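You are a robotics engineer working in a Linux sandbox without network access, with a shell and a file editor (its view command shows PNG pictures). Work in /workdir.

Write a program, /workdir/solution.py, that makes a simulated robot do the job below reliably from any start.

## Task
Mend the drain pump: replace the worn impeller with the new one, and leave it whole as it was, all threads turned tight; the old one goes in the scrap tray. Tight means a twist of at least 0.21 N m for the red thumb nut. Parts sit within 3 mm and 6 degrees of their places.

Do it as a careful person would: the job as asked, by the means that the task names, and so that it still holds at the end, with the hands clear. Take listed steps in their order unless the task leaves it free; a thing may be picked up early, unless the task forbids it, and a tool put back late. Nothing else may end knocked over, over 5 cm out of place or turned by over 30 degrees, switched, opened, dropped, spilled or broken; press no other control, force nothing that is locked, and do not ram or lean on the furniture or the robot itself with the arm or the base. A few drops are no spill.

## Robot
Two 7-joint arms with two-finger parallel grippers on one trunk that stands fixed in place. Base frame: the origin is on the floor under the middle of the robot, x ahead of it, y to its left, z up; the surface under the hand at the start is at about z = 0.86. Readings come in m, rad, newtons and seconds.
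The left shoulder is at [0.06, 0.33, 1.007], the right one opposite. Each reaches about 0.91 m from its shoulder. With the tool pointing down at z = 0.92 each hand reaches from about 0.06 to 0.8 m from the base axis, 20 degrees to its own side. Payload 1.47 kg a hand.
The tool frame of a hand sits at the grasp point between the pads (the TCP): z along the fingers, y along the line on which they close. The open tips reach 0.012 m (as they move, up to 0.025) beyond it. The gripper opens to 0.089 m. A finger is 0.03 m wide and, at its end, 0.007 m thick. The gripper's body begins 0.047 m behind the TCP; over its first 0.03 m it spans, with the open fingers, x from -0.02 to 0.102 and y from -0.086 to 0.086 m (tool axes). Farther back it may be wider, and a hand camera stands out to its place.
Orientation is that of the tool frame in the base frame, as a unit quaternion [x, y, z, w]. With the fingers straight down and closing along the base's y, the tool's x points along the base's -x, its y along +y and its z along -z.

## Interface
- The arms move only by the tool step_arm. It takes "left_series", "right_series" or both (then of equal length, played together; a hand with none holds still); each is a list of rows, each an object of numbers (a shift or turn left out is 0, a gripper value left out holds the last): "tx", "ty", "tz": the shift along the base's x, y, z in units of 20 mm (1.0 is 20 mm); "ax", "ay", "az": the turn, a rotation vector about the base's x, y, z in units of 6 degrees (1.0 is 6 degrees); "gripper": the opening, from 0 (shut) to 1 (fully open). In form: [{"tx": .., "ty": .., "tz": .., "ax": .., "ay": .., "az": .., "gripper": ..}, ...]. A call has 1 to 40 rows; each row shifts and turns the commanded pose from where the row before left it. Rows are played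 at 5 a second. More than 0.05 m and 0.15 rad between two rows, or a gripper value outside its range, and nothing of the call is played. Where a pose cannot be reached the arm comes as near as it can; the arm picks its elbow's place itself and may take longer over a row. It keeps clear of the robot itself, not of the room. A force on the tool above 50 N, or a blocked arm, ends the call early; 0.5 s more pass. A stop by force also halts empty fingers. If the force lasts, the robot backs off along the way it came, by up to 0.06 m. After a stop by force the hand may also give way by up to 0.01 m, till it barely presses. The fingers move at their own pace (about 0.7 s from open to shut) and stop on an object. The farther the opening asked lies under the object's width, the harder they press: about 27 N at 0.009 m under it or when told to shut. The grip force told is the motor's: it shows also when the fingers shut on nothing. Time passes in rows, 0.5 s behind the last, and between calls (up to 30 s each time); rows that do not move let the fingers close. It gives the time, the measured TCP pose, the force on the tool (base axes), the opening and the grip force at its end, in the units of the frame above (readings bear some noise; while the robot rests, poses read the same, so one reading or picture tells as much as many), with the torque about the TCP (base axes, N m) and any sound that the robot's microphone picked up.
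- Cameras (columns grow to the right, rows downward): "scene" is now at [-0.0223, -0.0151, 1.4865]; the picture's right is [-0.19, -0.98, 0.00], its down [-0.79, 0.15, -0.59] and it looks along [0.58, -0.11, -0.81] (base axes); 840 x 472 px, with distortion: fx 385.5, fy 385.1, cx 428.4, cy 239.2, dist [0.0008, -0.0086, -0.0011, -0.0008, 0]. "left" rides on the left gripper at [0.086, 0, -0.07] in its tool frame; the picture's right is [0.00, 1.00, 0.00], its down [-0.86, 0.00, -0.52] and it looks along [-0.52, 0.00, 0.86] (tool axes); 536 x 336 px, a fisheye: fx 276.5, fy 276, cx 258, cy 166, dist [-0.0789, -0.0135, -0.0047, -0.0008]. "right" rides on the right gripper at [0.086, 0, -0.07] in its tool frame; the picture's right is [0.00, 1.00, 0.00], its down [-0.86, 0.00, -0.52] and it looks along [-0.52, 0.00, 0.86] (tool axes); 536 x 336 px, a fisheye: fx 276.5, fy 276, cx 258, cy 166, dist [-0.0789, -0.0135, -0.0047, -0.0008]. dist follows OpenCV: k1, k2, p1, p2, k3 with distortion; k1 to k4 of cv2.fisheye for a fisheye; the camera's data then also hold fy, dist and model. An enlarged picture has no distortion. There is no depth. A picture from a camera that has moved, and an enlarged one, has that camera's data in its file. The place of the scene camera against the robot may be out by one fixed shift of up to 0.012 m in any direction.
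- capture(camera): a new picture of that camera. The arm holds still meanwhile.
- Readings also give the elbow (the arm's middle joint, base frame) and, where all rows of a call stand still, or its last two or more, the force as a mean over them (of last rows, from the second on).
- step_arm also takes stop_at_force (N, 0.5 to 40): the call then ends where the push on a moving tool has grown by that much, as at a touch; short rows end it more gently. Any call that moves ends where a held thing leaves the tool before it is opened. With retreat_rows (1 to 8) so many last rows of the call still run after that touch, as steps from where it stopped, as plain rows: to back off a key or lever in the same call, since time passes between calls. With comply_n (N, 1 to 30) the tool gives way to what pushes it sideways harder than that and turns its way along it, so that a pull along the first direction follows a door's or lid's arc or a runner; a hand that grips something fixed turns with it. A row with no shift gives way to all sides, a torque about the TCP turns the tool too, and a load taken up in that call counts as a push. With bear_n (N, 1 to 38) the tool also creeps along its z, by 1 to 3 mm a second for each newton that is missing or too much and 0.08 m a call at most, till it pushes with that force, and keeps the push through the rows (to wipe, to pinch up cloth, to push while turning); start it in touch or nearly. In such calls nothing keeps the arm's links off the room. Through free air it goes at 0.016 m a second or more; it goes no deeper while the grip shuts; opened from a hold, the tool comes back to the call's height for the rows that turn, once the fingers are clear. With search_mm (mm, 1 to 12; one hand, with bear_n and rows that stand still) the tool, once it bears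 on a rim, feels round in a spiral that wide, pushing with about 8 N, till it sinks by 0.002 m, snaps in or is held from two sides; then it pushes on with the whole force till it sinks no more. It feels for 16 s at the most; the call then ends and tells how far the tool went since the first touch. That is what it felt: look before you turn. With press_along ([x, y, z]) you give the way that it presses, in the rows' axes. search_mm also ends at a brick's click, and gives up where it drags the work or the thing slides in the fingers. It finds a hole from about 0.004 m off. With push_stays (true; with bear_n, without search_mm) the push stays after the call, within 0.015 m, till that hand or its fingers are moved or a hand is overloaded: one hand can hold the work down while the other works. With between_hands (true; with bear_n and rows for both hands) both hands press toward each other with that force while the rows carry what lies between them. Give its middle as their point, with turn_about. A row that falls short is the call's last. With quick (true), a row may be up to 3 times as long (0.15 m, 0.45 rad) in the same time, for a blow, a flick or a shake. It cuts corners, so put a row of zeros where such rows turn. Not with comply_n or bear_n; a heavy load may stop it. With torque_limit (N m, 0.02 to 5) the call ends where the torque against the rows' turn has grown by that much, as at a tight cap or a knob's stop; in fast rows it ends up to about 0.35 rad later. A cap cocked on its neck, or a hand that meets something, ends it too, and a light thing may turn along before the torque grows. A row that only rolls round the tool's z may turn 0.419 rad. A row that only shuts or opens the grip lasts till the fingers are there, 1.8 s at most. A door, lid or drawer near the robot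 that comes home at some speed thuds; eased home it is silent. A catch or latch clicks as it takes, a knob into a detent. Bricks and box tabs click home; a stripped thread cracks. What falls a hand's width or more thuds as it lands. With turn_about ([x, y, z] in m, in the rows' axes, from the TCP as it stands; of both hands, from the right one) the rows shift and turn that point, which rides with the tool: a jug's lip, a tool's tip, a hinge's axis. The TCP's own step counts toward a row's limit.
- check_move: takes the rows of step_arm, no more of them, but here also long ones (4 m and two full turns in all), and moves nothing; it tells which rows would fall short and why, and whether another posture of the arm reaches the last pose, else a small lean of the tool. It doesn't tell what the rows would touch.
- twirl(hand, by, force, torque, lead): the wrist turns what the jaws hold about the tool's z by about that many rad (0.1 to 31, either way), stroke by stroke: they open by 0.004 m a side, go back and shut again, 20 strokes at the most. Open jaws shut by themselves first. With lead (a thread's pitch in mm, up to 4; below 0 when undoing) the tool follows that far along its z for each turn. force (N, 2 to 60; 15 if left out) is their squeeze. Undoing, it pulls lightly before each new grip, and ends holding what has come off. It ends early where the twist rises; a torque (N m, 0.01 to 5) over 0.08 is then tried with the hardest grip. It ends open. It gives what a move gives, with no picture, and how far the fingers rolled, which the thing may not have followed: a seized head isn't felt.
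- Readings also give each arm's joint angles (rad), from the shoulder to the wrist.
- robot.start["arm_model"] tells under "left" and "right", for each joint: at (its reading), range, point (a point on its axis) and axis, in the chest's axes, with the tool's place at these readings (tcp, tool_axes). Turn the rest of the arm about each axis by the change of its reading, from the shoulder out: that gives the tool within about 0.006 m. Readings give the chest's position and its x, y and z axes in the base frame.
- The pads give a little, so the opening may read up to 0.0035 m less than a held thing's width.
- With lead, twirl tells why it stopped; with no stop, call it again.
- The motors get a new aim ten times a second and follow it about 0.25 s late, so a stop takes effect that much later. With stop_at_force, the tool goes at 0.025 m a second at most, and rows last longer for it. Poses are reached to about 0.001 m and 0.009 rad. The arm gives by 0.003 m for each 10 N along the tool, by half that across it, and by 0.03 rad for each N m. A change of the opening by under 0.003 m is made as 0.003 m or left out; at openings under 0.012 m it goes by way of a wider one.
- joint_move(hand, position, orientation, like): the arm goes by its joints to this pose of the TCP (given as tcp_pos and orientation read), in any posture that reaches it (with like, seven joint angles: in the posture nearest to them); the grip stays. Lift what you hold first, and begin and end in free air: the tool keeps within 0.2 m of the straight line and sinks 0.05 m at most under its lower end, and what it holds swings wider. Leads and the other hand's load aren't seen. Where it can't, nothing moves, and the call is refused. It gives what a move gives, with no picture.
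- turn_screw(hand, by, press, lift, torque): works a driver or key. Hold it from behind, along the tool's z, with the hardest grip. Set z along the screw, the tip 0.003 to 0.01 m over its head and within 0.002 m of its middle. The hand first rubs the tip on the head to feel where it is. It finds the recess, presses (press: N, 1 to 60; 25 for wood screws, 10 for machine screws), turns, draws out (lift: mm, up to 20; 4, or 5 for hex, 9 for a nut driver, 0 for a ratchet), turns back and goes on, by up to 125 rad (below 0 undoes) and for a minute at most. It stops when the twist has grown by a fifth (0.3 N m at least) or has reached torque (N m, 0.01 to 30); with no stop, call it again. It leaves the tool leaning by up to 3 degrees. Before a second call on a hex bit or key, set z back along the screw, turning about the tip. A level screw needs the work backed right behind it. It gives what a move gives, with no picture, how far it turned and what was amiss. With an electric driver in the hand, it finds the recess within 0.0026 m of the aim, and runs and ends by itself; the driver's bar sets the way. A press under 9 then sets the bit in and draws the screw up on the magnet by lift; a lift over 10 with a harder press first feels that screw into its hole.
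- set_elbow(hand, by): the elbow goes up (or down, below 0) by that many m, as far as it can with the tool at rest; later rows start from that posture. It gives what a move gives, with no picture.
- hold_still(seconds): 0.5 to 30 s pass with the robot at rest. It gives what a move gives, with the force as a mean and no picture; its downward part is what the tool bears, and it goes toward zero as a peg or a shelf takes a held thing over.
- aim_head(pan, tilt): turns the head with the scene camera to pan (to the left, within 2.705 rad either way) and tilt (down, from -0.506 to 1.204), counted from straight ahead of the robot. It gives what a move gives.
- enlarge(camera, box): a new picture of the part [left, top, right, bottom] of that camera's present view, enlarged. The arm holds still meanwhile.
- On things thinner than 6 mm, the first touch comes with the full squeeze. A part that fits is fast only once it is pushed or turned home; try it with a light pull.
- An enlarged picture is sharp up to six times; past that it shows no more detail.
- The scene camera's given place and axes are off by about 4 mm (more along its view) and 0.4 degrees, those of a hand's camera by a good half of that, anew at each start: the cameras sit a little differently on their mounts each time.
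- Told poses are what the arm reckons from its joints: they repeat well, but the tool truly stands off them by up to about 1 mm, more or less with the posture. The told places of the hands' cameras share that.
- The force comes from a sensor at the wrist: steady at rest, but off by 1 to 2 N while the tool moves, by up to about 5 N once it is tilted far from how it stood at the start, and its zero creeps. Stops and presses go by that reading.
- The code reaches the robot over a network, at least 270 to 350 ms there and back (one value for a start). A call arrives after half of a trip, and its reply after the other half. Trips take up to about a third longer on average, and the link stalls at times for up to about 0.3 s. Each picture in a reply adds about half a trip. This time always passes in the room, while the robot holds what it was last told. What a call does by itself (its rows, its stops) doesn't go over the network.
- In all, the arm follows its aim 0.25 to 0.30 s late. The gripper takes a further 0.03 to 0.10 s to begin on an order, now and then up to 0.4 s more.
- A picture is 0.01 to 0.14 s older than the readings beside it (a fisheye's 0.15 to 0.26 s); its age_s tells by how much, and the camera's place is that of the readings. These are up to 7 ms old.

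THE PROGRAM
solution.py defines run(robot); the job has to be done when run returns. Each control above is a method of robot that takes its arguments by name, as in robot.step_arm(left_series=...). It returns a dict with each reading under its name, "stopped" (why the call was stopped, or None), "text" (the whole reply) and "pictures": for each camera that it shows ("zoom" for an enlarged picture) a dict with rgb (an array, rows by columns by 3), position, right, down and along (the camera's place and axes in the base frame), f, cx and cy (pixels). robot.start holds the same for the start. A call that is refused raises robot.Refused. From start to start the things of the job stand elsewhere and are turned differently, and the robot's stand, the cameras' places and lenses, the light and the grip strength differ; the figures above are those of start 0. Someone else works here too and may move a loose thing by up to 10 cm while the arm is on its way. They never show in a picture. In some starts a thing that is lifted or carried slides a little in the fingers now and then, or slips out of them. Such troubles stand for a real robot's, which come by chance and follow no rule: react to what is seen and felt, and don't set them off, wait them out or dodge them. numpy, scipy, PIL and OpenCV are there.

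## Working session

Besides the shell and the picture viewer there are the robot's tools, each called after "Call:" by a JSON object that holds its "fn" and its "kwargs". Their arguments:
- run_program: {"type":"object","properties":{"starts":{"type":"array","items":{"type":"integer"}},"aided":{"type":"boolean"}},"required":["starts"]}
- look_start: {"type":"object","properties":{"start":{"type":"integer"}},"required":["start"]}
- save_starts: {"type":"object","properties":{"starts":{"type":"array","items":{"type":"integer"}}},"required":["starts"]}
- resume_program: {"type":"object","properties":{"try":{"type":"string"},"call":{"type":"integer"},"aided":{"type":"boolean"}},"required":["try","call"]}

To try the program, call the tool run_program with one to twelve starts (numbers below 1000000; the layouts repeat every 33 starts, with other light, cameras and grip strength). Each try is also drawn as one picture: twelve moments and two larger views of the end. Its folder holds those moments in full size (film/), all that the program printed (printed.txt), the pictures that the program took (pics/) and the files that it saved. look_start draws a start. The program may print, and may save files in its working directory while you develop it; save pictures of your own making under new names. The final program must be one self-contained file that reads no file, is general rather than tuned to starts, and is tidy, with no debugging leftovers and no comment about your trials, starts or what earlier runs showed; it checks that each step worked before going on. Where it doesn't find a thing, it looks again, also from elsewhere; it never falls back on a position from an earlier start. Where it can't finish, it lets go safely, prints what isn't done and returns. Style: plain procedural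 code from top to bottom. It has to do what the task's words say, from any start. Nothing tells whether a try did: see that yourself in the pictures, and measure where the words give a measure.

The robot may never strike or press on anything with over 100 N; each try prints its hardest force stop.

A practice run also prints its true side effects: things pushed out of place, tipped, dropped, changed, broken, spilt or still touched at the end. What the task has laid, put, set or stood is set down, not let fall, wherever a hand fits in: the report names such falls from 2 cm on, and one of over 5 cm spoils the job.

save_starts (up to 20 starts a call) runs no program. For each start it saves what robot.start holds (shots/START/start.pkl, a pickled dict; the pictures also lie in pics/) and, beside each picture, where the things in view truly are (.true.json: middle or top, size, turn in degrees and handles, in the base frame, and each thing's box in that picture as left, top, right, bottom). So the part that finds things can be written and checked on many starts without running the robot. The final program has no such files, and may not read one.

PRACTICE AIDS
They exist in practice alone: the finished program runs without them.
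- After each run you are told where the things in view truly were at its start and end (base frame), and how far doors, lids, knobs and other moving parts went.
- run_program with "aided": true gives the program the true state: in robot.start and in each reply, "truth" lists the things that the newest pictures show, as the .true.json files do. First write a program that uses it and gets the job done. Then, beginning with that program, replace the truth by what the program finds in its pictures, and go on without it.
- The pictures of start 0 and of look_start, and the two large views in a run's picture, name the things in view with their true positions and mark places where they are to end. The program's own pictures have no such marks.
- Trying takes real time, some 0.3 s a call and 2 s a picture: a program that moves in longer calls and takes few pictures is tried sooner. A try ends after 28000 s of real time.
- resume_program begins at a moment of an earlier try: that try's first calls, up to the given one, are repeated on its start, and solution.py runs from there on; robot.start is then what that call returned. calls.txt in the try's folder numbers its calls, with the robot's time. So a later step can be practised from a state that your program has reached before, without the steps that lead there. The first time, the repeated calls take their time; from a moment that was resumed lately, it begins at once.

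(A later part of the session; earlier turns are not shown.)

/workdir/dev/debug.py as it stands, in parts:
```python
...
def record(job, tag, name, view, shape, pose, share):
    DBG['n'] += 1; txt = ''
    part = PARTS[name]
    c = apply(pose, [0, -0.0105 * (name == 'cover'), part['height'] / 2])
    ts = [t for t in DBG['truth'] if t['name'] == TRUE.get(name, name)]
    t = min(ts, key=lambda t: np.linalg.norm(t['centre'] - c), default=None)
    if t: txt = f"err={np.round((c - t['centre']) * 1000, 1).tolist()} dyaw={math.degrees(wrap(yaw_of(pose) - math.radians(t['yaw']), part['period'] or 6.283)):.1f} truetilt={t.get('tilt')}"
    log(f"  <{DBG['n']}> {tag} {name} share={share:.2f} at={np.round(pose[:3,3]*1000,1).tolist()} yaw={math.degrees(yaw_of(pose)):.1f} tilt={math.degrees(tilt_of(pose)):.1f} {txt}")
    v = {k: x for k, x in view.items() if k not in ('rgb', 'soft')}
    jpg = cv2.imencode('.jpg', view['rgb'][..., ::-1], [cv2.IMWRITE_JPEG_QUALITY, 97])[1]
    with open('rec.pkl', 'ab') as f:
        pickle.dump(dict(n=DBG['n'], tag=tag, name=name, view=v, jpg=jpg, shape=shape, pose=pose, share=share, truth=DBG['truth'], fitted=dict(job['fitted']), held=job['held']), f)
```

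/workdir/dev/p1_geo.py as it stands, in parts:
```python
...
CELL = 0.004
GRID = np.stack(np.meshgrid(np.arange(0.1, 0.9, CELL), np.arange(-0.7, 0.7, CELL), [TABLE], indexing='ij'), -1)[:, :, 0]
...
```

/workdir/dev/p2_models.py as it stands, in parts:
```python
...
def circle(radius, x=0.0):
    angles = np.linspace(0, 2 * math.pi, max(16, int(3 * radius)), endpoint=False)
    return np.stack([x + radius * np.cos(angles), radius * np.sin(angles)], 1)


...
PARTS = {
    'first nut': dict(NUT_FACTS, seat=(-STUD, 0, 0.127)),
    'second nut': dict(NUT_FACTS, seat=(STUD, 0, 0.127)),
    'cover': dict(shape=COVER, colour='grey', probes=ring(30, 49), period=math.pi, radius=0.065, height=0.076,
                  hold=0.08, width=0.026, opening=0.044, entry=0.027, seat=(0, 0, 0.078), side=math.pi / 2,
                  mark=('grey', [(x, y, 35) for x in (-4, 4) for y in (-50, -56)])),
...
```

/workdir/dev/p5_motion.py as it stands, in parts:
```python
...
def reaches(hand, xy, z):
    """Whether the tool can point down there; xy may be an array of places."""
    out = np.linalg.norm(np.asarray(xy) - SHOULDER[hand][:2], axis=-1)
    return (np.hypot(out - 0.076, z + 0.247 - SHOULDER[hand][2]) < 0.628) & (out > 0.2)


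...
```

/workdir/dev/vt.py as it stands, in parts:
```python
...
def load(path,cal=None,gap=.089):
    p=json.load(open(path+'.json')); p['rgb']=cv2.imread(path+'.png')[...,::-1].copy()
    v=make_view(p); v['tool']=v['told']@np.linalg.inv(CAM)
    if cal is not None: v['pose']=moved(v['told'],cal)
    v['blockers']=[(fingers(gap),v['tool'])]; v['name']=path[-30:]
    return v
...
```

```bash
cd /workdir && for s in 4 1 0 2 19 23 25 30; do echo "--- $s"; grep -E "^  <" runs/019_start$s/log.txt | grep -v mount | sed -E 's/at=\[[^]]*\] //; s/truetilt/tt/' | cut -c1-120; done | awk 'NR<=110'
```

```text
--- 4
  <1> scan pump share=0.78 yaw=-76.8 tilt=0.0 err=[6.8, 4.0, -0.1] dyaw=0.2 tt=0
  <2> scan tray share=0.96 yaw=-90.1 tilt=0.1 
  <3> scan new impeller share=0.92 yaw=25.8 tilt=0.0 err=[5.4, 4.7, 0.2] dyaw=1.8 tt=0
  <4> glance pump share=0.87 yaw=-77.2 tilt=0.2 err=[-1.2, 2.0, 4.3] dyaw=-0.2 tt=0
  <10> glance pump share=0.90 yaw=-77.2 tilt=0.1 err=[0.3, 0.3, 0.1] dyaw=-0.2 tt=0
  <11> hold first nut share=0.87 yaw=-114.3 tilt=0.1 err=[0.5, 1.1, 1.1] dyaw=-133.3 tt=0
  <12> slid first nut share=0.81 yaw=-114.3 tilt=2.7 err=[1.3, 2.0, 2.3] dyaw=-133.3 tt=0
  <13> glance pump share=0.89 yaw=-77.1 tilt=0.1 err=[-0.3, -0.0, -0.0] dyaw=-0.1 tt=0
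  <14> hold second nut share=0.88 yaw=-143.6 tilt=0.1 err=[0.9, 0.5, 0.7] dyaw=31.4 tt=0
  <15> slid second nut share=0.85 yaw=-143.6 tilt=0.4 err=[0.7, 0.5, 0.5] dyaw=31.4 tt=0
  <16> glance pump share=0.78 yaw=-77.3 tilt=0.0 err=[-0.4, 0.3, -0.2] dyaw=0.7 tt=0
  <17> hold cover share=0.91 yaw=-26.7 tilt=0.5 err=[0.1, 1.2, -0.2] dyaw=0.3 tt=1
  <18> slid cover share=0.90 yaw=-26.7 tilt=0.4 err=[0.1, 1.2, -0.2] dyaw=0.3 tt=1
  <19> glance pump share=0.72 yaw=-77.2 tilt=0.0 err=[-0.3, 0.2, -0.5] dyaw=0.8 tt=0
  <20> hold strainer share=0.62 yaw=-99.1 tilt=0.5 err=[-0.2, -0.0, -0.0] dyaw=-0.1 tt=1
  <21> slid strainer share=0.77 yaw=-99.1 tilt=1.7 err=[0.5, 0.4, 1.0] dyaw=-0.1 tt=1
  <22> glance pump share=0.86 yaw=-77.2 tilt=0.0 err=[-0.2, 0.2, -0.3] dyaw=0.8 tt=0
  <23> glance tray share=0.87 yaw=-89.7 tilt=0.0 err=[-0.3, 0.4, -1.3] dyaw=0.3 tt=0
  <24> hold worn impeller share=0.93 yaw=-129.2 tilt=0.4 err=[-0.2, 0.5, -0.0] dyaw=-0.2 tt=0
  <25> slid worn impeller share=0.95 yaw=-129.2 tilt=0.5 err=[-0.2, 0.4, -0.1] dyaw=-0.2 tt=0
--- 1
  <1> scan pump share=0.73 yaw=83.2 tilt=0.1 err=[15.1, 4.8, -1.6] dyaw=1.2 tt=0
  <2> scan tray share=0.94 yaw=-88.5 tilt=0.2 
  <3> scan new impeller share=0.84 yaw=-19.0 tilt=0.0 err=[15.8, 6.1, -1.5] dyaw=1.0 tt=0
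  <4> glance pump share=0.87 yaw=-97.5 tilt=0.2 err=[-3.5, -2.2, 1.4] dyaw=0.5 tt=0
  <10> glance pump share=0.87 yaw=-97.6 tilt=0.1 err=[-1.0, -0.1, -0.3] dyaw=0.4 tt=0
  <11> hold first nut share=0.90 yaw=-128.2 tilt=0.4 err=[-0.2, 0.8, 1.1] dyaw=-115.2 tt=0
  <12> slid first nut share=0.87 yaw=-128.2 tilt=0.4 err=[-0.5, 0.4, 0.6] dyaw=-115.2 tt=0
  <13> glance pump share=0.90 yaw=-97.1 tilt=0.1 err=[-0.2, 0.9, 0.2] dyaw=-0.1 tt=0
  <14> glance pump share=0.88 yaw=-97.0 tilt=0.1 err=[-0.0, 0.9, 0.1] dyaw=0.0 tt=0
  <15> hold second nut share=0.89 yaw=-145.4 tilt=0.6 err=[-0.2, 0.5, 1.1] dyaw=-129.4 tt=1
  <16> slid second nut share=0.81 yaw=-145.4 tilt=0.7 err=[-0.8, 0.3, 0.3] dyaw=-129.4 tt=1
  <17> glance pump share=0.81 yaw=-96.9 tilt=0.1 err=[-0.0, 0.6, 0.1] dyaw=0.1 tt=0
--- 0
  <1> scan pump share=0.76 yaw=60.9 tilt=0.0 err=[1.1, 9.2, 0.5] dyaw=-0.1 tt=0
  <2> scan tray share=0.77 yaw=-1.5 tilt=0.0 
  <3> scan new impeller share=0.86 yaw=-23.4 tilt=0.0 err=[1.7, 9.8, -0.4] dyaw=0.6 tt=0
  <4> glance pump share=0.92 yaw=-119.0 tilt=0.1 err=[0.4, -2.3, -0.9] dyaw=-0.0 tt=0
  <10> glance pump share=0.88 yaw=-119.2 tilt=0.0 err=[-1.0, -0.4, -0.1] dyaw=-0.2 tt=0
  <11> hold first nut share=0.84 yaw=-109.7 tilt=0.4 err=[0.1, -0.6, 0.1] dyaw=-94.7 tt=0
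  <12> slid first nut share=0.91 yaw=-109.7 tilt=4.0 err=[1.0, 0.6, 1.8] dyaw=-94.7 tt=0
  <13> glance pump share=0.87 yaw=-118.9 tilt=0.1 err=[0.2, 0.1, -0.0] dyaw=0.1 tt=0
  <14> hold second nut share=0.84 yaw=-76.4 tilt=0.4 err=[0.4, -0.7, 0.7] dyaw=7.6 tt=0
  <15> slid second nut share=0.87 yaw=-76.3 tilt=4.3 err=[0.8, 0.7, 2.3] dyaw=7.7 tt=0
  <16> glance pump share=0.84 yaw=-119.0 tilt=0.0 err=[0.0, -0.2, -0.1] dyaw=-0.0 tt=0
  <17> hold cover share=0.91 yaw=-69.7 tilt=0.3 err=[-0.2, -0.3, -0.2] dyaw=0.3 tt=0
  <18> slid cover share=0.90 yaw=-69.7 tilt=0.4 err=[-0.2, -0.3, -0.1] dyaw=0.3 tt=0
  <19> glance pump share=0.73 yaw=-119.0 tilt=0.0 err=[0.1, -0.4, -0.6] dyaw=-0.0 tt=0
  <20> hold strainer share=0.54 yaw=-90.3 tilt=0.8 err=[0.3, -0.1, -1.1] dyaw=-0.3 tt=1
  <21> slid strainer share=0.81 yaw=-90.3 tilt=1.7 err=[-0.4, -1.0, -2.5] dyaw=-0.3 tt=1
  <22> glance pump share=0.81 yaw=-119.1 tilt=0.1 err=[0.2, -0.1, -0.1] dyaw=-0.1 tt=0
  <23> glance tray share=0.88 yaw=-1.6 tilt=0.0 err=[-0.3, -0.7, -1.2] dyaw=-0.6 tt=0
  <24> hold worn impeller share=0.96 yaw=-136.8 tilt=0.4 err=[0.0, -1.0, -0.6] dyaw=-0.8 tt=0
  <25> slid worn impeller share=0.96 yaw=-136.8 tilt=0.1 err=[0.0, -1.0, -0.6] dyaw=-0.8 tt=0
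--- 2
  <1> scan pump share=0.84 yaw=-64.2 tilt=0.1 err=[5.0, 0.1, 3.2] dyaw=-0.2 tt=0
  <2> scan tray share=0.96 yaw=-89.7 tilt=0.1 
  <3> scan new impeller share=0.87 yaw=-7.3 tilt=0.0 err=[7.7, 4.3, -1.0] dyaw=0.7 tt=0
  <4> glance pump share=0.85 yaw=-63.6 tilt=0.2 err=[-1.3, 0.7, 3.4] dyaw=0.4 tt=0
  <10> glance pump share=0.87 yaw=-63.0 tilt=0.0 err=[0.5, -0.4, 0.0] dyaw=1.0 tt=0
  <11> hold first nut share=0.89 yaw=-177.8 tilt=0.6 err=[0.3, -0.4, 0.8] dyaw=-146.8 tt=0
  <12> slid first nut share=0.92 yaw=-177.7 tilt=3.9 err=[1.9, -0.7, 2.6] dyaw=-146.7 tt=0
  <13> glance pump share=0.87 yaw=-62.9 tilt=0.0 err=[-0.8, -1.0, 0.1] dyaw=1.1 tt=0
  <14> hold second nut share=0.88 yaw=-110.0 tilt=0.4 err=[1.2, 0.4, 1.2] dyaw=-148.0 tt=0
  <15> slid second nut share=0.95 yaw=-109.9 tilt=3.5 err=[2.1, 1.2, 2.5] dyaw=-147.9 tt=0
  <16> glance pump share=0.84 yaw=-63.2 tilt=0.1 err=[-0.3, -1.1, -0.1] dyaw=0.8 tt=0
--- 19
  <1> scan pump share=0.74 yaw=-82.5 tilt=0.0 err=[-1.4, 3.2, 4.0] dyaw=1.5 tt=0
  <2> scan tray share=0.96 yaw=82.1 tilt=0.1 
  <3> scan new impeller share=0.86 yaw=31.5 tilt=0.0 err=[1.6, 7.8, -0.5] dyaw=-7.5 tt=0
  <4> glance pump share=0.76 yaw=-83.5 tilt=0.2 err=[-0.8, -1.6, -0.5] dyaw=0.5 tt=0
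  <10> glance pump share=0.81 yaw=-83.7 tilt=0.1 err=[0.5, 0.1, 0.2] dyaw=0.3 tt=0
  <11> hold first nut share=0.84 yaw=-120.4 tilt=0.2 err=[0.3, 0.2, 0.5] dyaw=-128.4 tt=0
  <12> slid first nut share=0.92 yaw=-120.3 tilt=3.7 err=[1.0, 1.0, 1.7] dyaw=-128.3 tt=0
  <13> glance pump share=0.76 yaw=-83.8 tilt=0.0 err=[0.6, 0.0, 0.4] dyaw=0.2 tt=0
  <14> hold second nut share=0.80 yaw=-93.3 tilt=0.2 err=[-0.6, 0.4, 0.1] dyaw=-0.3 tt=0
  <15> slid second nut share=0.92 yaw=-93.3 tilt=4.3 err=[0.8, 1.9, 2.2] dyaw=-0.3 tt=0
  <16> glance pump share=0.72 yaw=-83.7 tilt=0.0 err=[0.3, 0.1, 0.1] dyaw=0.3 tt=0
  <17> hold cover share=0.92 yaw=21.7 tilt=0.3 err=[-0.0, -0.1, -0.3] dyaw=-0.3 tt=0
  <18> slid cover share=0.92 yaw=21.6 tilt=0.3 err=[-0.0, -0.1, -0.3] dyaw=-0.4 tt=0
  <19> glance pump share=0.63 yaw=-83.5 tilt=0.0 err=[0.0, -0.2, -0.4] dyaw=0.5 tt=0
  <20> hold strainer share=0.62 yaw=-82.4 tilt=0.5 err=[-0.5, -0.2, 0.0] dyaw=-0.4 tt=0
  <21> slid strainer share=0.83 yaw=-82.3 tilt=2.7 err=[0.1, 0.6, 1.4] dyaw=-0.3 tt=0
  <22> glance pump share=0.78 yaw=-83.6 tilt=0.0 err=[-0.0, -0.3, -0.5] dyaw=0.4 tt=0
  <23> hold worn impeller share=0.96 yaw=-123.9 tilt=0.4 err=[-0.5, -0.3, 0.0] dyaw=0.1 tt=0
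  <24> slid worn impeller share=0.96 yaw=-123.9 tilt=0.6 err=[-0.5, -0.3, -0.0] dyaw=0.1 tt=0
  <25> glance worn impeller share=0.91 yaw=-123.9 tilt=0.0 err=[-2.5, -0.9, 0.6] dyaw=0.1 tt=0
  <26> glance worn impeller share=0.97 yaw=-123.9 tilt=0.0 err=[-2.4, -0.2, 0.6] dyaw=0.1 tt=0
  <27> glance tray share=0.86 yaw=81.9 tilt=0.0 err=[-0.5, 2.0, -0.9] dyaw=-0.1 tt=0
  <28> hold worn impeller share=0.95 yaw=163.3 tilt=0.3 err=[0.3, 3.0, 0.5] dyaw=-3.7 tt=0
  <29> slid worn impeller share=0.94 yaw=163.3 tilt=0.1 err=[0.4, 3.0, 0.6] dyaw=-3.7 tt=0
--- 23
  <1> scan pump share=0.80 yaw=-87.2 tilt=0.1 err=[12.3, 4.5, 0.5] dyaw=0.8 tt=0
  <2> scan tray share=0.96 yaw=-78.3 tilt=0.2 
  <3> scan new impeller share=0.86 yaw=-13.8 tilt=0.0 err=[10.9, 7.9, -1.1] dyaw=1.2 tt=0
  <4> glance pump share=0.82 yaw=-87.9 tilt=0.1 err=[-2.0, 2.6, 4.8] dyaw=0.1 tt=0
  <10> glance pump share=0.85 yaw=-87.6 tilt=0.2 err=[0.5, 1.0, -0.1] dyaw=0.4 tt=0
  <11> hold first nut share=0.81 yaw=-117.6 tilt=0.2 err=[0.4, 1.0, 1.1] dyaw=-127.6 tt=1
  <12> slid first nut share=0.84 yaw=-117.6 tilt=2.5 err=[1.2, 1.9, 2.3] dyaw=-127.6 tt=1
  <13> glance pump share=0.84 yaw=-87.1 tilt=0.2 err=[0.0, 1.4, 0.3] dyaw=-0.1 tt=0
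  <14> hold second nut share=0.86 yaw=-134.4 tilt=0.4 err=[0.6, -0.1, 0.2] dyaw=-131.4 tt=1
  <15> slid second nut share=0.86 yaw=-134.4 tilt=1.3 err=[0.2, -0.3, -0.2] dyaw=-131.4 tt=1
  <16> glance pump share=0.75 yaw=-87.5 tilt=0.2 err=[-0.5, 0.6, -0.6] dyaw=-0.5 tt=0
  <17> hold cover share=0.87 yaw=-75.6 tilt=0.1 err=[-0.1, -0.5, -0.5] dyaw=0.4 tt=0
  <18> slid cover share=0.87 yaw=-75.7 tilt=0.2 err=[-0.1, -0.5, -0.4] dyaw=0.3 tt=0
  <19> glance pump share=0.71 yaw=-87.4 tilt=0.2 err=[-0.1, 0.8, -1.0] dyaw=-0.4 tt=0
  <20> hold strainer share=0.66 yaw=-91.2 tilt=0.1 err=[-0.2, -0.7, -0.1] dyaw=-0.2 tt=0
  <21> slid strainer share=0.82 yaw=-91.2 tilt=1.9 err=[-0.0, -0.5, -0.5] dyaw=-0.2 tt=0
  <22> glance pump share=0.79 yaw=-87.6 tilt=0.1 err=[0.0, 1.4, -0.6] dyaw=-0.6 tt=0
```

```bash
cd /workdir && grep -A14 "^  \[96\]" runs/019_start1/log.txt | cut -c1-190; echo; sed -n '/step 2/,/step 3/p' runs/019_start30/log.txt | cut -c1-150 | awk 'NR<12 || NR>40'; for s in 4 0 2 19 23 25 30; do echo "-- $s";  grep -B3 "stop_at_force': 14" runs/019_start$s/log.txt | head -9 | cut -c1-150; done
```

```text
  [96] t=272 r n=12 p=[377.3, -72.5, 1022.8] yaw=-41.4 e=[-0.2, 0.1, 0.8] F=[-0.1, 0.1, -0.3] T=[0.0, -0.03, 0.01] g=37.6  
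  [97] t=275 r n=12 p=[377.8, -73.1, 1023.3] yaw=170.8 e=[0.4, -0.6, 0.2] F=[0.1, -0.1, -0.4] T=[-0.07, -0.07, 0.02] g=27.5  
  [98] t=276 r n=2 p=[377.8, -73.3, 1024.5] yaw=170.6 e=[0.4, -0.8, 0.3] F=[-0.2, 0.2, -0.3] T=[-0.02, -0.04, 0.01] g=27.5  
  [99] t=278 r n=2 p=[377.8, -73.0, 1026.3] yaw=170.6 e=[0.4, -0.5, 1.0] F=[-0.1, 0.4, -0.4] T=[-0.03, -0.03, 0.0] g=27.5  
  [100] t=279 r n=2 p=[377.8, -73.0, 1026.1] yaw=170.6 e=[0.4, -0.5, 0.8] F=[0.0, 0.3, -0.5] T=[-0.02, -0.01, 0.01] g=27.5  
  [101] t=282 r n=9 p=[377.4, -73.1, 1052.0] yaw=170.6 e=[0.0, -0.6, 0.7] F=[-0.1, 0.2, -0.4] T=[-0.02, -0.04, 0.02] g=27.2 {'stop_at_force': 14} 
  [102] t=283 r n=3 p=[377.2, -72.7, 1089.8] yaw=170.6 e=[-0.2, -0.2, -0.2] F=[-0.1, 0.1, -0.6] T=[0.0, -0.04, 0.02] g=27.2  
  [103] t=289 r n=24 p=[588.2, -83.0, 929.6] yaw=25.2 e=[0.2, 1.0, 0.6] F=[-0.3, 0.4, -0.3] T=[-0.04, -0.07, 0.02] g=27.2  
  <15> hold second nut share=0.89 at=[588.8, -82.4, 900.1] yaw=-145.4 tilt=0.6 err=[-0.2, 0.5, 1.1] dyaw=-129.4 truetilt=1
  <16> slid second nut share=0.81 at=[588.1, -82.7, 899.3] yaw=-145.4 tilt=0.7 err=[-0.8, 0.3, 0.3] dyaw=-129.4 truetilt=1
  [105] t=291 r n=3 p=[586.4, -84.5, 894.6] yaw=25.2 e=[-0.4, 0.0, 0.3] F=[-0.1, 0.4, -0.5] T=[-0.05, -0.03, 0.01] g=27.2 {'stop_at_force': 6} 
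  [106] t=294 r n=9 p=[587.0, -84.2, 890.1] yaw=25.2 e=[0.0, 0.0, 0.0] F=[-0.3, 0.1, 0.1] T=[-0.01, -0.03, 0.0] g=27.2 {'stop_at_force': 3} stopped in row 9 (right hand): the force on the to
set down second nut [ 0.5881 -0.0837  0.8608]
  [107] t=295 r n=2 p=[587.0, -84.2, 890.1] yaw=25.2 e=[0.0, 0.0, -0.0] F=[-0.3, 0.2, -0.3] T=[-0.03, -0.05, 0.0] g=37.6  
  [108] t=297 r n=3 p=[586.3, -84.4, 919.8] yaw=25.2 e=[-0.7, -0.2, -0.3] F=[-0.2, 0.2, -0.6] T=[-0.01, -0.04, 0.01] g=37.6  

===== step 2 take off the second nut calls=49 t=146.6 wall=268
  [50] t=150 r n=12 p=[448.6, -277.7, 1079.5] yaw=45.0 e=[0.0, 0.0, -0.5] F=[0.1, 0.1, 0.1] T=[-0.03, 0.01, 0.0] g=38.4  
  <13> glance pump share=0.89 at=[410.9, -240.1, 860.0] yaw=-45.2 tilt=0.1 err=[-0.0, -0.1, 0.0] dyaw=-0.2 truetilt=0
  [52] t=152 r n=1 p=[448.5, -277.4, 1079.8] yaw=42.1 e=[0.3, 0.3, -0.2] F=[-0.2, -0.1, 0.2] T=[0.01, -0.02, 0.0] g=38.4  
  [53] t=154 r n=2 p=[448.0, -278.4, 1038.4] yaw=42.1 e=[-0.2, -0.7, 0.4] F=[0.1, -0.3, 0.3] T=[0.02, 0.02, 0.0] g=38.4  
  [54] t=155 r n=5 p=[448.0, -277.4, 1016.0] yaw=41.9 e=[-0.2, 0.3, 0.0] F=[0.1, 0.1, 0.1] T=[-0.03, 0.02, 0.01] g=38.4 {'stop_at_force': 6} 
  [55] t=158 r n=7 p=[448.6, -277.8, 1016.3] yaw=139.6 e=[0.5, -0.3, 0.0] F=[2.5, -2.7, 0.1] T=[-0.05, -0.03, -0.01] g=28.1  
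  [56] t=160 r n=7 p=[447.6, -277.8, 1017.0] yaw=42.1 e=[-0.6, -0.1, 0.7] F=[0.0, 0.2, -0.1] T=[-0.03, 0.0, 0.0] g=38.1  
  [57] t=163 r n=7 p=[448.9, -278.1, 1017.3] yaw=139.6 e=[1.0, -0.3, 0.3] F=[2.4, -2.1, -0.1] T=[-0.1, 0.01, -0.03] g=27.5  
  [58] t=166 r n=7 p=[449.0, -277.1, 1016.9] yaw=42.2 e=[0.8, 0.6, 0.4] F=[-0.1, -0.2, 0.3] T=[0.02, -0.01, 0.0] g=37.6  
  [59] t=167 r n=1 p=[447.7, -277.9, 1016.3] yaw=42.3 e=[-0.5, -0.2, -0.2] F=[-0.2, 0.1, 0.2] T=[-0.02, -0.03, 0.0] g=37.6  
  [89] t=243 r n=7 p=[448.2, -278.4, 1020.7] yaw=41.8 e=[-0.0, -0.7, 0.1] F=[-0.3, 0.1, 0.1] T=[-0.02, -0.04, 0.0] g=38.1  
  [90] t=246 r n=7 p=[448.7, -278.2, 1021.0] yaw=139.8 e=[0.5, -0.1, 0.1] F=[3.7, 0.7, 0.3] T=[-0.06, -0.01, -0.03] g=27.5  
  [91] t=248 r n=7 p=[448.2, -277.3, 1021.5] yaw=42.3 e=[-0.0, 0.4, 0.6] F=[-0.3, 0.3, 0.3] T=[-0.04, -0.04, 0.0] g=37.6  
  [92] t=251 r n=7 p=[448.3, -277.8, 1021.8] yaw=139.8 e=[0.1, -0.3, 0.3] F=[-0.5, 0.1, 0.4] T=[-0.06, -0.03, 0.0] g=27.2  
  [93] t=254 r n=7 p=[448.1, -277.8, 1021.7] yaw=41.8 e=[-0.1, -0.1, 0.6] F=[-0.4, 0.2, -0.1] T=[-0.04, -0.05, 0.0] g=38.4  
  [94] t=256 r n=7 p=[448.8, -278.2, 1022.0] yaw=139.7 e=[0.6, -0.4, 0.3] F=[3.3, -0.2, 0.3] T=[-0.04, -0.01, -0.02] g=28.1  
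  [95] t=258 r n=7 p=[448.7, -277.9, 1022.1] yaw=42.3 e=[0.5, -0.2, 0.7] F=[0.0, 0.1, 0.4] T=[-0.02, 0.0, 0.0] g=38.1  
  [96] t=261 r n=7 p=[448.3, -277.7, 1022.4] yaw=139.5 e=[-0.2, 0.1, 0.3] F=[-0.2, 0.3, 0.2] T=[-0.05, -0.01, -0.03] g=28.1  
  [97] t=264 r n=7 p=[448.2, -277.7, 1022.1] yaw=41.9 e=[-0.0, 0.0, 0.4] F=[-0.1, 0.5, 0.2] T=[-0.08, -0.01, 0.0] g=38.1  
  [98] t=266 r n=7 p=[448.4, -277.9, 1022.2] yaw=139.8 e=[0.2, -0.2, -0.0] F=[3.2, -0.4, 0.4] T=[-0.02, -0.03, -0.03] g=27.5  
  [99] t=267 r n=2 p=[448.5, -277.8, 1022.2] yaw=139.7 e=[0.3, -0.1, -1.1] F=[0.9, 0.1, -1.4] T=[-0.11, -0.01, 0.03] g=27.5  
  [100] t=269 r n=2 p=[448.4, -278.0, 1022.3] yaw=139.5 e=[0.2, -0.3, -2.1] F=[3.6, 0.2, -4.3] T=[-0.16, -0.04, -0.03] g=27.2  
  [101] t=272 r n=7 p=[447.9, -278.0, 1022.3] yaw=42.2 e=[-0.3, -0.3, 0.3] F=[-0.1, 0.0, 0.2] T=[0.0, -0.01, 0.0] g=37.6  
  [102] t=274 r n=7 p=[448.2, -278.0, 1022.5] yaw=139.4 e=[0.2, -0.1, 0.1] F=[0.0, -0.1, 0.3] T=[-0.03, -0.04, 0.0] g=27.2  
  [103] t=276 r n=2 p=[448.2, -277.9, 1023.5] yaw=139.5 e=[0.2, -0.0, -0.0] F=[0.1, 0.0, -0.1] T=[-0.02, 0.02, 0.0] g=27.2  
  [104] t=277 r n=2 p=[448.3, -278.0, 1024.5] yaw=139.5 e=[0.3, -0.1, -0.1] F=[0.0, 0.2, 0.0] T=[-0.04, -0.01, -0.01] g=27.2  
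  [105] t=278 r n=2 p=[448.3, -278.0, 1024.4] yaw=139.5 e=[0.3, -0.1, -0.2] F=[0.0, 0.0, -0.2] T=[-0.01, -0.01, 0.0] g=27.2  
  [106] t=281 r n=9 p=[447.9, -278.4, 1051.1] yaw=139.5 e=[-0.1, -0.5, 0.5] F=[0.0, 0.5, -0.1] T=[-0.08, 0.0, 0.0] g=27.2 {'stop_at_force': 14} 
  [107] t=282 r n=3 p=[447.8, -277.6, 1089.9] yaw=139.4 e=[-0.2, 0.3, -0.1] F=[-0.2, 0.1, -0.2] T=[-0.02, -0.03, -0.01] g=27.2  
  [108] t=287 r n=20 p=[493.0, -107.9, 929.3] yaw=27.3 e=[1.0, 0.1, 0.3] F=[-0.2, 0.2, 0.1] T=[-0.04, -0.03, 0.0] g=27.2  
  <14> hold second nut share=0.88 at=[493.0, -107.9, 900.1] yaw=-112.2 tilt=0.1 err=[0.0, 0.1, 1.1] dyaw=-37.2 truetilt=0
  <15> slid second nut share=0.88 at=[492.8, -108.0, 899.9] yaw=-112.2 tilt=0.5 err=[-0.1, 0.0, 0.9] dyaw=-37.2 truetilt=0
  [110] t=290 r n=3 p=[491.5, -108.3, 893.9] yaw=27.3 e=[-0.1, -0.0, 0.1] F=[0.1, 0.1, 0.0] T=[-0.03, 0.0, 0.0] g=27.2 {'stop_at_force': 6} 
  [111] t=293 r n=9 p=[491.8, -108.3, 889.6] yaw=27.3 e=[0.0, 0.0, 0.0] F=[-0.3, 0.1, 0.7] T=[-0.02, -0.04, 0.0] g=27.2 {'stop_at_force': 3} stopped i
set down second nut [ 0.4922 -0.108   0.8608]
  [112] t=294 r n=2 p=[491.8, -108.3, 889.6] yaw=27.3 e=[-0.0, -0.0, 0.0] F=[-0.2, -0.1, 0.3] T=[0.01, -0.03, 0.0] g=38.4  
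  [113] t=296 r n=3 p=[491.5, -108.3, 920.0] yaw=27.3 e=[-0.3, -0.0, 0.4] F=[-0.2, 0.1, 0.3] T=[-0.02, -0.03, -0.01] g=38.4  
===== step 3 take off the cover calls=113 t=295.6 wall=559
-- 4
  [39] t=133 r n=2 p=[374.3, -127.1, 1024.9] yaw=164.5 e=[-0.4, 0.1, 0.9] F=[-0.3, 0.6, -0.1] T=[-0.09, -0.05, 0.0] g=28.1  
  [40] t=134 r n=2 p=[374.5, -127.0, 1025.9] yaw=164.5 e=[-0.2, 0.2, 0.8] F=[0.1, 0.4, -0.2] T=[-0.07, 0.02, 0.0] g=28.1  
  [41] t=135 r n=2 p=[374.5, -127.0, 1025.8] yaw=164.5 e=[-0.2, 0.2, 0.7] F=[0.0, 0.4, -0.1] T=[-0.06, -0.01, 0.0] g=28.1  
  [42] t=138 r n=9 p=[374.2, -127.1, 1052.3] yaw=164.5 e=[-0.5, 0.1, 1.2] F=[-0.3, 0.7, -0.5] T=[-0.1, -0.04, 0.0] g=28.1 {'stop_at_force': 14} 
--
  [76] t=239 r n=2 p=[396.9, -230.8, 1024.2] yaw=148.1 e=[-0.7, -0.1, 0.8] F=[-0.2, 0.3, 0.1] T=[-0.03, 0.0, 0.01] g=28.1  
  [77] t=240 r n=2 p=[397.2, -230.8, 1025.4] yaw=148.1 e=[-0.4, -0.1, 0.9] F=[0.2, 0.5, 0.0] T=[-0.09, 0.04, 0.01] g=28.1  
  [78] t=241 r n=2 p=[397.2, -230.8, 1025.3] yaw=148.1 e=[-0.4, -0.1, 0.8] F=[0.0, 0.4, 0.2] T=[-0.07, 0.0, 0.0] g=28.1  
  [79] t=244 r n=9 p=[397.0, -230.9, 1051.6] yaw=148.1 e=[-0.6, -0.2, 1.1] F=[0.2, 0.4, -0.6] T=[-0.06, 0.02, 0.0] g=28.1 {'stop_at_force': 14} 
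-- 0
  [39] t=126 r n=2 p=[386.3, -156.8, 1025.4] yaw=159.6 e=[-0.6, 0.5, 1.1] F=[0.4, 0.1, 0.4] T=[-0.01, 0.07, -0.01] g=27.9  
  [40] t=127 r n=2 p=[386.3, -156.8, 1026.3] yaw=159.6 e=[-0.6, 0.5, 0.9] F=[0.2, 0.2, 0.2] T=[-0.03, 0.03, -0.02] g=27.9  
  [41] t=128 r n=2 p=[386.3, -156.8, 1026.2] yaw=159.6 e=[-0.6, 0.5, 0.8] F=[0.0, -0.1, 0.4] T=[0.01, 0.0, 0.0] g=27.9  
  [42] t=131 r n=9 p=[386.8, -156.9, 1052.3] yaw=159.6 e=[-0.1, 0.4, 0.9] F=[0.5, 0.0, 0.4] T=[0.0, 0.08, 0.0] g=27.9 {'stop_at_force': 14} 
--
  [76] t=228 r n=2 p=[335.7, -249.4, 1023.9] yaw=148.2 e=[0.1, -0.2, 0.0] F=[-0.2, -0.1, 0.9] T=[0.02, -0.03, 0.0] g=27.5  
  [77] t=230 r n=2 p=[336.0, -249.6, 1025.0] yaw=148.2 e=[0.4, -0.4, 0.0] F=[0.2, -0.3, 0.5] T=[0.05, 0.03, 0.0] g=27.5  
  [78] t=231 r n=2 p=[336.0, -249.6, 1025.0] yaw=148.2 e=[0.4, -0.4, 0.0] F=[0.2, -0.3, 0.7] T=[0.04, 0.02, 0.0] g=27.5  
  [79] t=234 r n=9 p=[335.8, -248.9, 1050.9] yaw=148.2 e=[0.2, 0.3, -0.1] F=[-0.4, 0.0, 0.7] T=[0.0, -0.06, 0.0] g=27.5 {'stop_at_force': 14} 
-- 2
  [39] t=137 r n=2 p=[522.5, -31.1, 1024.8] yaw=164.5 e=[0.1, -0.1, 0.5] F=[0.2, 0.0, -0.2] T=[0.0, -0.01, 0.01] g=27.3  
  [40] t=138 r n=2 p=[522.5, -31.0, 1025.8] yaw=164.5 e=[0.1, -0.0, 0.4] F=[0.1, 0.0, -0.3] T=[0.01, 0.0, 0.01] g=27.3  
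  [41] t=139 r n=2 p=[522.5, -31.1, 1025.7] yaw=164.5 e=[0.1, -0.1, 0.3] F=[0.1, -0.1, -0.2] T=[0.03, -0.01, 0.01] g=27.3  
  [42] t=142 r n=9 p=[522.3, -31.4, 1052.6] yaw=164.5 e=[-0.1, -0.4, 1.2] F=[0.1, 0.0, -0.1] T=[0.01, 0.0, 0.0] g=27.3 {'stop_at_force': 14} 
--
  [72] t=242 r n=2 p=[569.2, -126.0, 1025.1] yaw=153.3 e=[0.1, -0.1, 0.8] F=[0.0, -0.4, -0.3] T=[0.05, -0.02, 0.02] g=27.5  
  [73] t=243 r n=2 p=[569.2, -126.3, 1025.8] yaw=153.3 e=[0.1, -0.4, 0.4] F=[0.1, 0.0, -0.2] T=[0.01, 0.01, 0.0] g=27.5  
  [74] t=244 r n=2 p=[569.2, -126.3, 1025.8] yaw=153.3 e=[0.1, -0.4, 0.4] F=[0.0, 0.0, -0.2] T=[0.01, -0.01, 0.0] g=27.5  
  [75] t=247 r n=9 p=[568.9, -125.8, 1052.4] yaw=153.3 e=[-0.2, 0.1, 1.0] F=[-0.1, 0.1, 0.0] T=[-0.01, -0.04, 0.01] g=27.5 {'stop_at_force': 14} 
-- 19
  [39] t=130 r n=2 p=[542.8, -12.3, 1025.1] yaw=164.9 e=[-0.0, 0.3, 1.0] F=[0.2, 0.5, 0.2] T=[-0.07, 0.03, 0.0] g=27.5  
  [40] t=131 r n=2 p=[543.1, -12.2, 1026.0] yaw=164.9 e=[0.3, 0.4, 0.8] F=[-0.1, 0.7, 0.5] T=[-0.1, 0.0, 0.01] g=27.5  
  [41] t=133 r n=2 p=[543.1, -12.3, 1026.0] yaw=164.9 e=[0.3, 0.3, 0.8] F=[0.0, 0.7, 0.5] T=[-0.11, 0.0, 0.0] g=27.5  
  [42] t=135 r n=9 p=[542.7, -12.4, 1052.5] yaw=164.9 e=[-0.1, 0.2, 1.3] F=[0.1, 0.6, 0.1] T=[-0.1, 0.02, 0.0] g=27.5 {'stop_at_force': 14} 
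--
  [102] t=277 r n=2 p=[553.9, -117.4, 1023.5] yaw=137.9 e=[-0.5, 0.3, -0.0] F=[-0.3, 0.1, 0.3] T=[-0.04, 0.0, 0.0] g=27.5  
  [103] t=278 r n=2 p=[554.1, -117.2, 1024.6] yaw=137.9 e=[-0.3, 0.5, -0.0] F=[0.2, 0.1, 0.5] T=[-0.03, 0.04, 0.0] g=27.5  
  [104] t=280 r n=2 p=[554.0, -117.2, 1024.5] yaw=137.9 e=[-0.4, 0.5, -0.1] F=[0.2, 0.2, 0.4] T=[-0.03, 0.04, 0.0] g=27.5  
  [105] t=282 r n=9 p=[554.5, -117.6, 1051.2] yaw=137.9 e=[0.1, 0.1, 0.6] F=[0.5, 0.0, 0.4] T=[-0.01, 0.07, 0.0] g=27.5 {'stop_at_force': 14} 
-- 23
  [39] t=124 r n=2 p=[344.6, -112.2, 1023.6] yaw=169.4 e=[-0.4, -0.3, -0.5] F=[-3.0, 0.4, -0.3] T=[-0.03, 0.07, -0.01] g=27.3  
  [40] t=125 r n=2 p=[344.7, -112.1, 1025.8] yaw=169.1 e=[-0.3, -0.2, 0.6] F=[-0.2, 0.0, -0.4] T=[-0.01, -0.03, -0.01] g=27.3  
  [41] t=127 r n=2 p=[344.7, -112.1, 1025.8] yaw=169.1 e=[-0.3, -0.2, 0.6] F=[0.0, 0.1, -0.5] T=[-0.02, 0.0, -0.01] g=27.3  
  [42] t=129 r n=9 p=[344.6, -112.3, 1051.8] yaw=169.1 e=[-0.4, -0.4, 0.6] F=[-0.1, 0.0, -0.3] T=[0.0, 0.0, 0.01] g=27.3 {'stop_at_force': 14} 
--
  [72] t=225 r n=2 p=[350.6, -220.8, 1023.8] yaw=152.9 e=[0.9, -3.7, -0.4] F=[2.7, -8.4, -0.4] T=[-0.21, -0.05, 0.02] g=27.5  
  [73] t=226 r n=2 p=[350.7, -220.8, 1024.9] yaw=152.9 e=[1.0, -3.7, -0.4] F=[3.0, -8.0, -1.4] T=[-0.14, -0.03, 0.01] g=27.5  
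  [74] t=227 r n=2 p=[350.7, -220.8, 1025.0] yaw=152.9 e=[1.0, -3.7, -0.3] F=[2.7, -8.0, -1.3] T=[-0.16, -0.05, 0.01] g=27.5  
  [75] t=230 r n=9 p=[349.5, -217.4, 1052.1] yaw=152.8 e=[-0.2, -0.3, 0.8] F=[0.1, 0.0, -0.3] T=[0.0, 0.03, 0.01] g=27.5 {'stop_at_force': 14} 
-- 25
  [40] t=130 r n=2 p=[307.6, -15.8, 1024.7] yaw=-176.6 e=[-0.4, 0.1, 0.6] F=[0.3, -0.6, 0.0] T=[0.09, 0.05, 0.0] g=27.2  
  [41] t=131 r n=2 p=[307.6, -15.7, 1025.7] yaw=-176.6 e=[-0.4, 0.2, 0.5] F=[0.3, -0.5, 0.0] T=[0.09, 0.03, 0.0] g=27.2  
  [42] t=132 r n=2 p=[307.6, -15.7, 1025.6] yaw=-176.6 e=[-0.4, 0.2, 0.4] F=[0.3, -0.5, 0.0] T=[0.09, 0.03, 0.01] g=27.2  
  [43] t=135 r n=9 p=[307.6, -16.1, 1052.4] yaw=-176.6 e=[-0.4, -0.2, 1.2] F=[0.3, -0.1, -0.4] T=[0.02, 0.04, 0.0] g=27.2 {'stop_at_force': 14} 
--
  [73] t=227 r n=2 p=[335.2, -118.1, 1025.1] yaw=169.6 e=[0.2, 0.1, 1.4] F=[0.1, -0.4, 0.0] T=[0.06, -0.01, 0.0] g=28.0  
  [74] t=229 r n=2 p=[335.0, -118.2, 1026.0] yaw=169.6 e=[-0.0, -0.0, 1.2] F=[0.2, -0.3, -0.4] T=[0.06, 0.01, 0.0] g=28.0  
  [75] t=230 r n=2 p=[335.0, -118.2, 1025.9] yaw=169.6 e=[-0.0, -0.0, 1.1] F=[0.1, -0.3, -0.4] T=[0.05, 0.0, 0.0] g=28.0  
  [76] t=232 r n=9 p=[334.9, -118.2, 1051.8] yaw=169.6 e=[-0.1, -0.0, 1.0] F=[0.2, 0.0, -0.3] T=[0.01, 0.01, 0.0] g=28.0 {'stop_at_force': 14} 
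-- 30
  [39] t=127 r n=2 p=[374.0, -202.5, 1025.2] yaw=153.9 e=[0.1, -0.1, 1.1] F=[0.2, -0.1, -0.3] T=[0.01, 0.03, 0.0] g=27.2  
  [40] t=128 r n=2 p=[374.0, -202.7, 1026.2] yaw=153.9 e=[0.1, -0.3, 1.0] F=[-0.2, 0.1, 0.0] T=[-0.02, -0.02, 0.0] g=27.2  
  [41] t=130 r n=2 p=[374.0, -202.7, 1026.1] yaw=153.9 e=[0.1, -0.3, 0.9] F=[-0.3, 0.2, -0.1] T=[-0.05, -0.04, -0.01] g=27.2  
  [42] t=132 r n=9 p=[373.8, -202.5, 1052.4] yaw=153.9 e=[-0.1, -0.1, 1.2] F=[-0.1, 0.0, 0.1] T=[0.0, -0.01, -0.01] g=27.2 {'stop_at_force': 14} 
--
  [103] t=276 r n=2 p=[448.2, -277.9, 1023.5] yaw=139.5 e=[0.2, -0.0, -0.0] F=[0.1, 0.0, -0.1] T=[-0.02, 0.02, 0.0] g=27.2  
  [104] t=277 r n=2 p=[448.3, -278.0, 1024.5] yaw=139.5 e=[0.3, -0.1, -0.1] F=[0.0, 0.2, 0.0] T=[-0.04, -0.01, -0.01] g=27.2  
  [105] t=278 r n=2 p=[448.3, -278.0, 1024.4] yaw=139.5 e=[0.3, -0.1, -0.2] F=[0.0, 0.0, -0.2] T=[-0.01, -0.01, 0.0] g=27.2  
  [106] t=281 r n=9 p=[447.9, -278.4, 1051.1] yaw=139.5 e=[-0.1, -0.5, 0.5] F=[0.0, 0.5, -0.1] T=[-0.08, 0.0, 0.0] g=27.2 {'stop_at_force': 14} 
```

```bash
cd /workdir && cat > dev/maps.py <<'E'
from vt import *
import pickle
for f in ('p5_motion','p6_space','p7_look'): exec(open(f'/workdir/dev/{f}.py').read())
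def chart(job,spots={}):
    b=np.array(job['bare'],float); t=np.array(job['tall'],float)
    im=np.zeros(b.shape+(3,),np.uint8); im[b>0]=(90,130,170); im[t==0]=(0,0,160)
    R=reaches('right',GRID[...,:2],1.1); L=reaches('left',GRID[...,:2],1.1)
    im[R^ndimage.binary_erosion(R)]=(0,255,0); im[L^ndimage.binary_erosion(L)]=(255,100,0)
    im=cv2.resize(im[::-1,::-1],None,fx=2,fy=2,interpolation=cv2.INTER_NEAREST)
    px=lambda p:(int((.7-p[1])/CELL*2),int((.9-p[0])/CELL*2))
    for n,p in job['at'].items(): cv2.circle(im,px(p[:2,3]),int(PARTS[n]['radius']/CELL*2),(255,255,255),1)
    for n,p in spots.items(): cv2.circle(im,px(p),int(PARTS[n]['radius']/CELL*2),(0,255,255),2)
    return im
if __name__=='__main__':
    ims=[]
    for d in sys.argv[1:]:
        job=pickle.load(open(f'/workdir/runs/{d}/state3.pkl','rb'))['job']
        sc=cv2.imread(sorted(glob.glob(f'/workdir/runs/{d}/pics/*scene.png'))[1]); sc=cv2.resize(sc,(712,400))
        ims.append(np.hstack([chart(job,job['spots']),sc]))
    cv2.imwrite('/workdir/tmp/a.png',np.vstack(ims))
E
cd dev && python maps.py 019_start1 019_start2 019_start4
```

```text
(no output)
```

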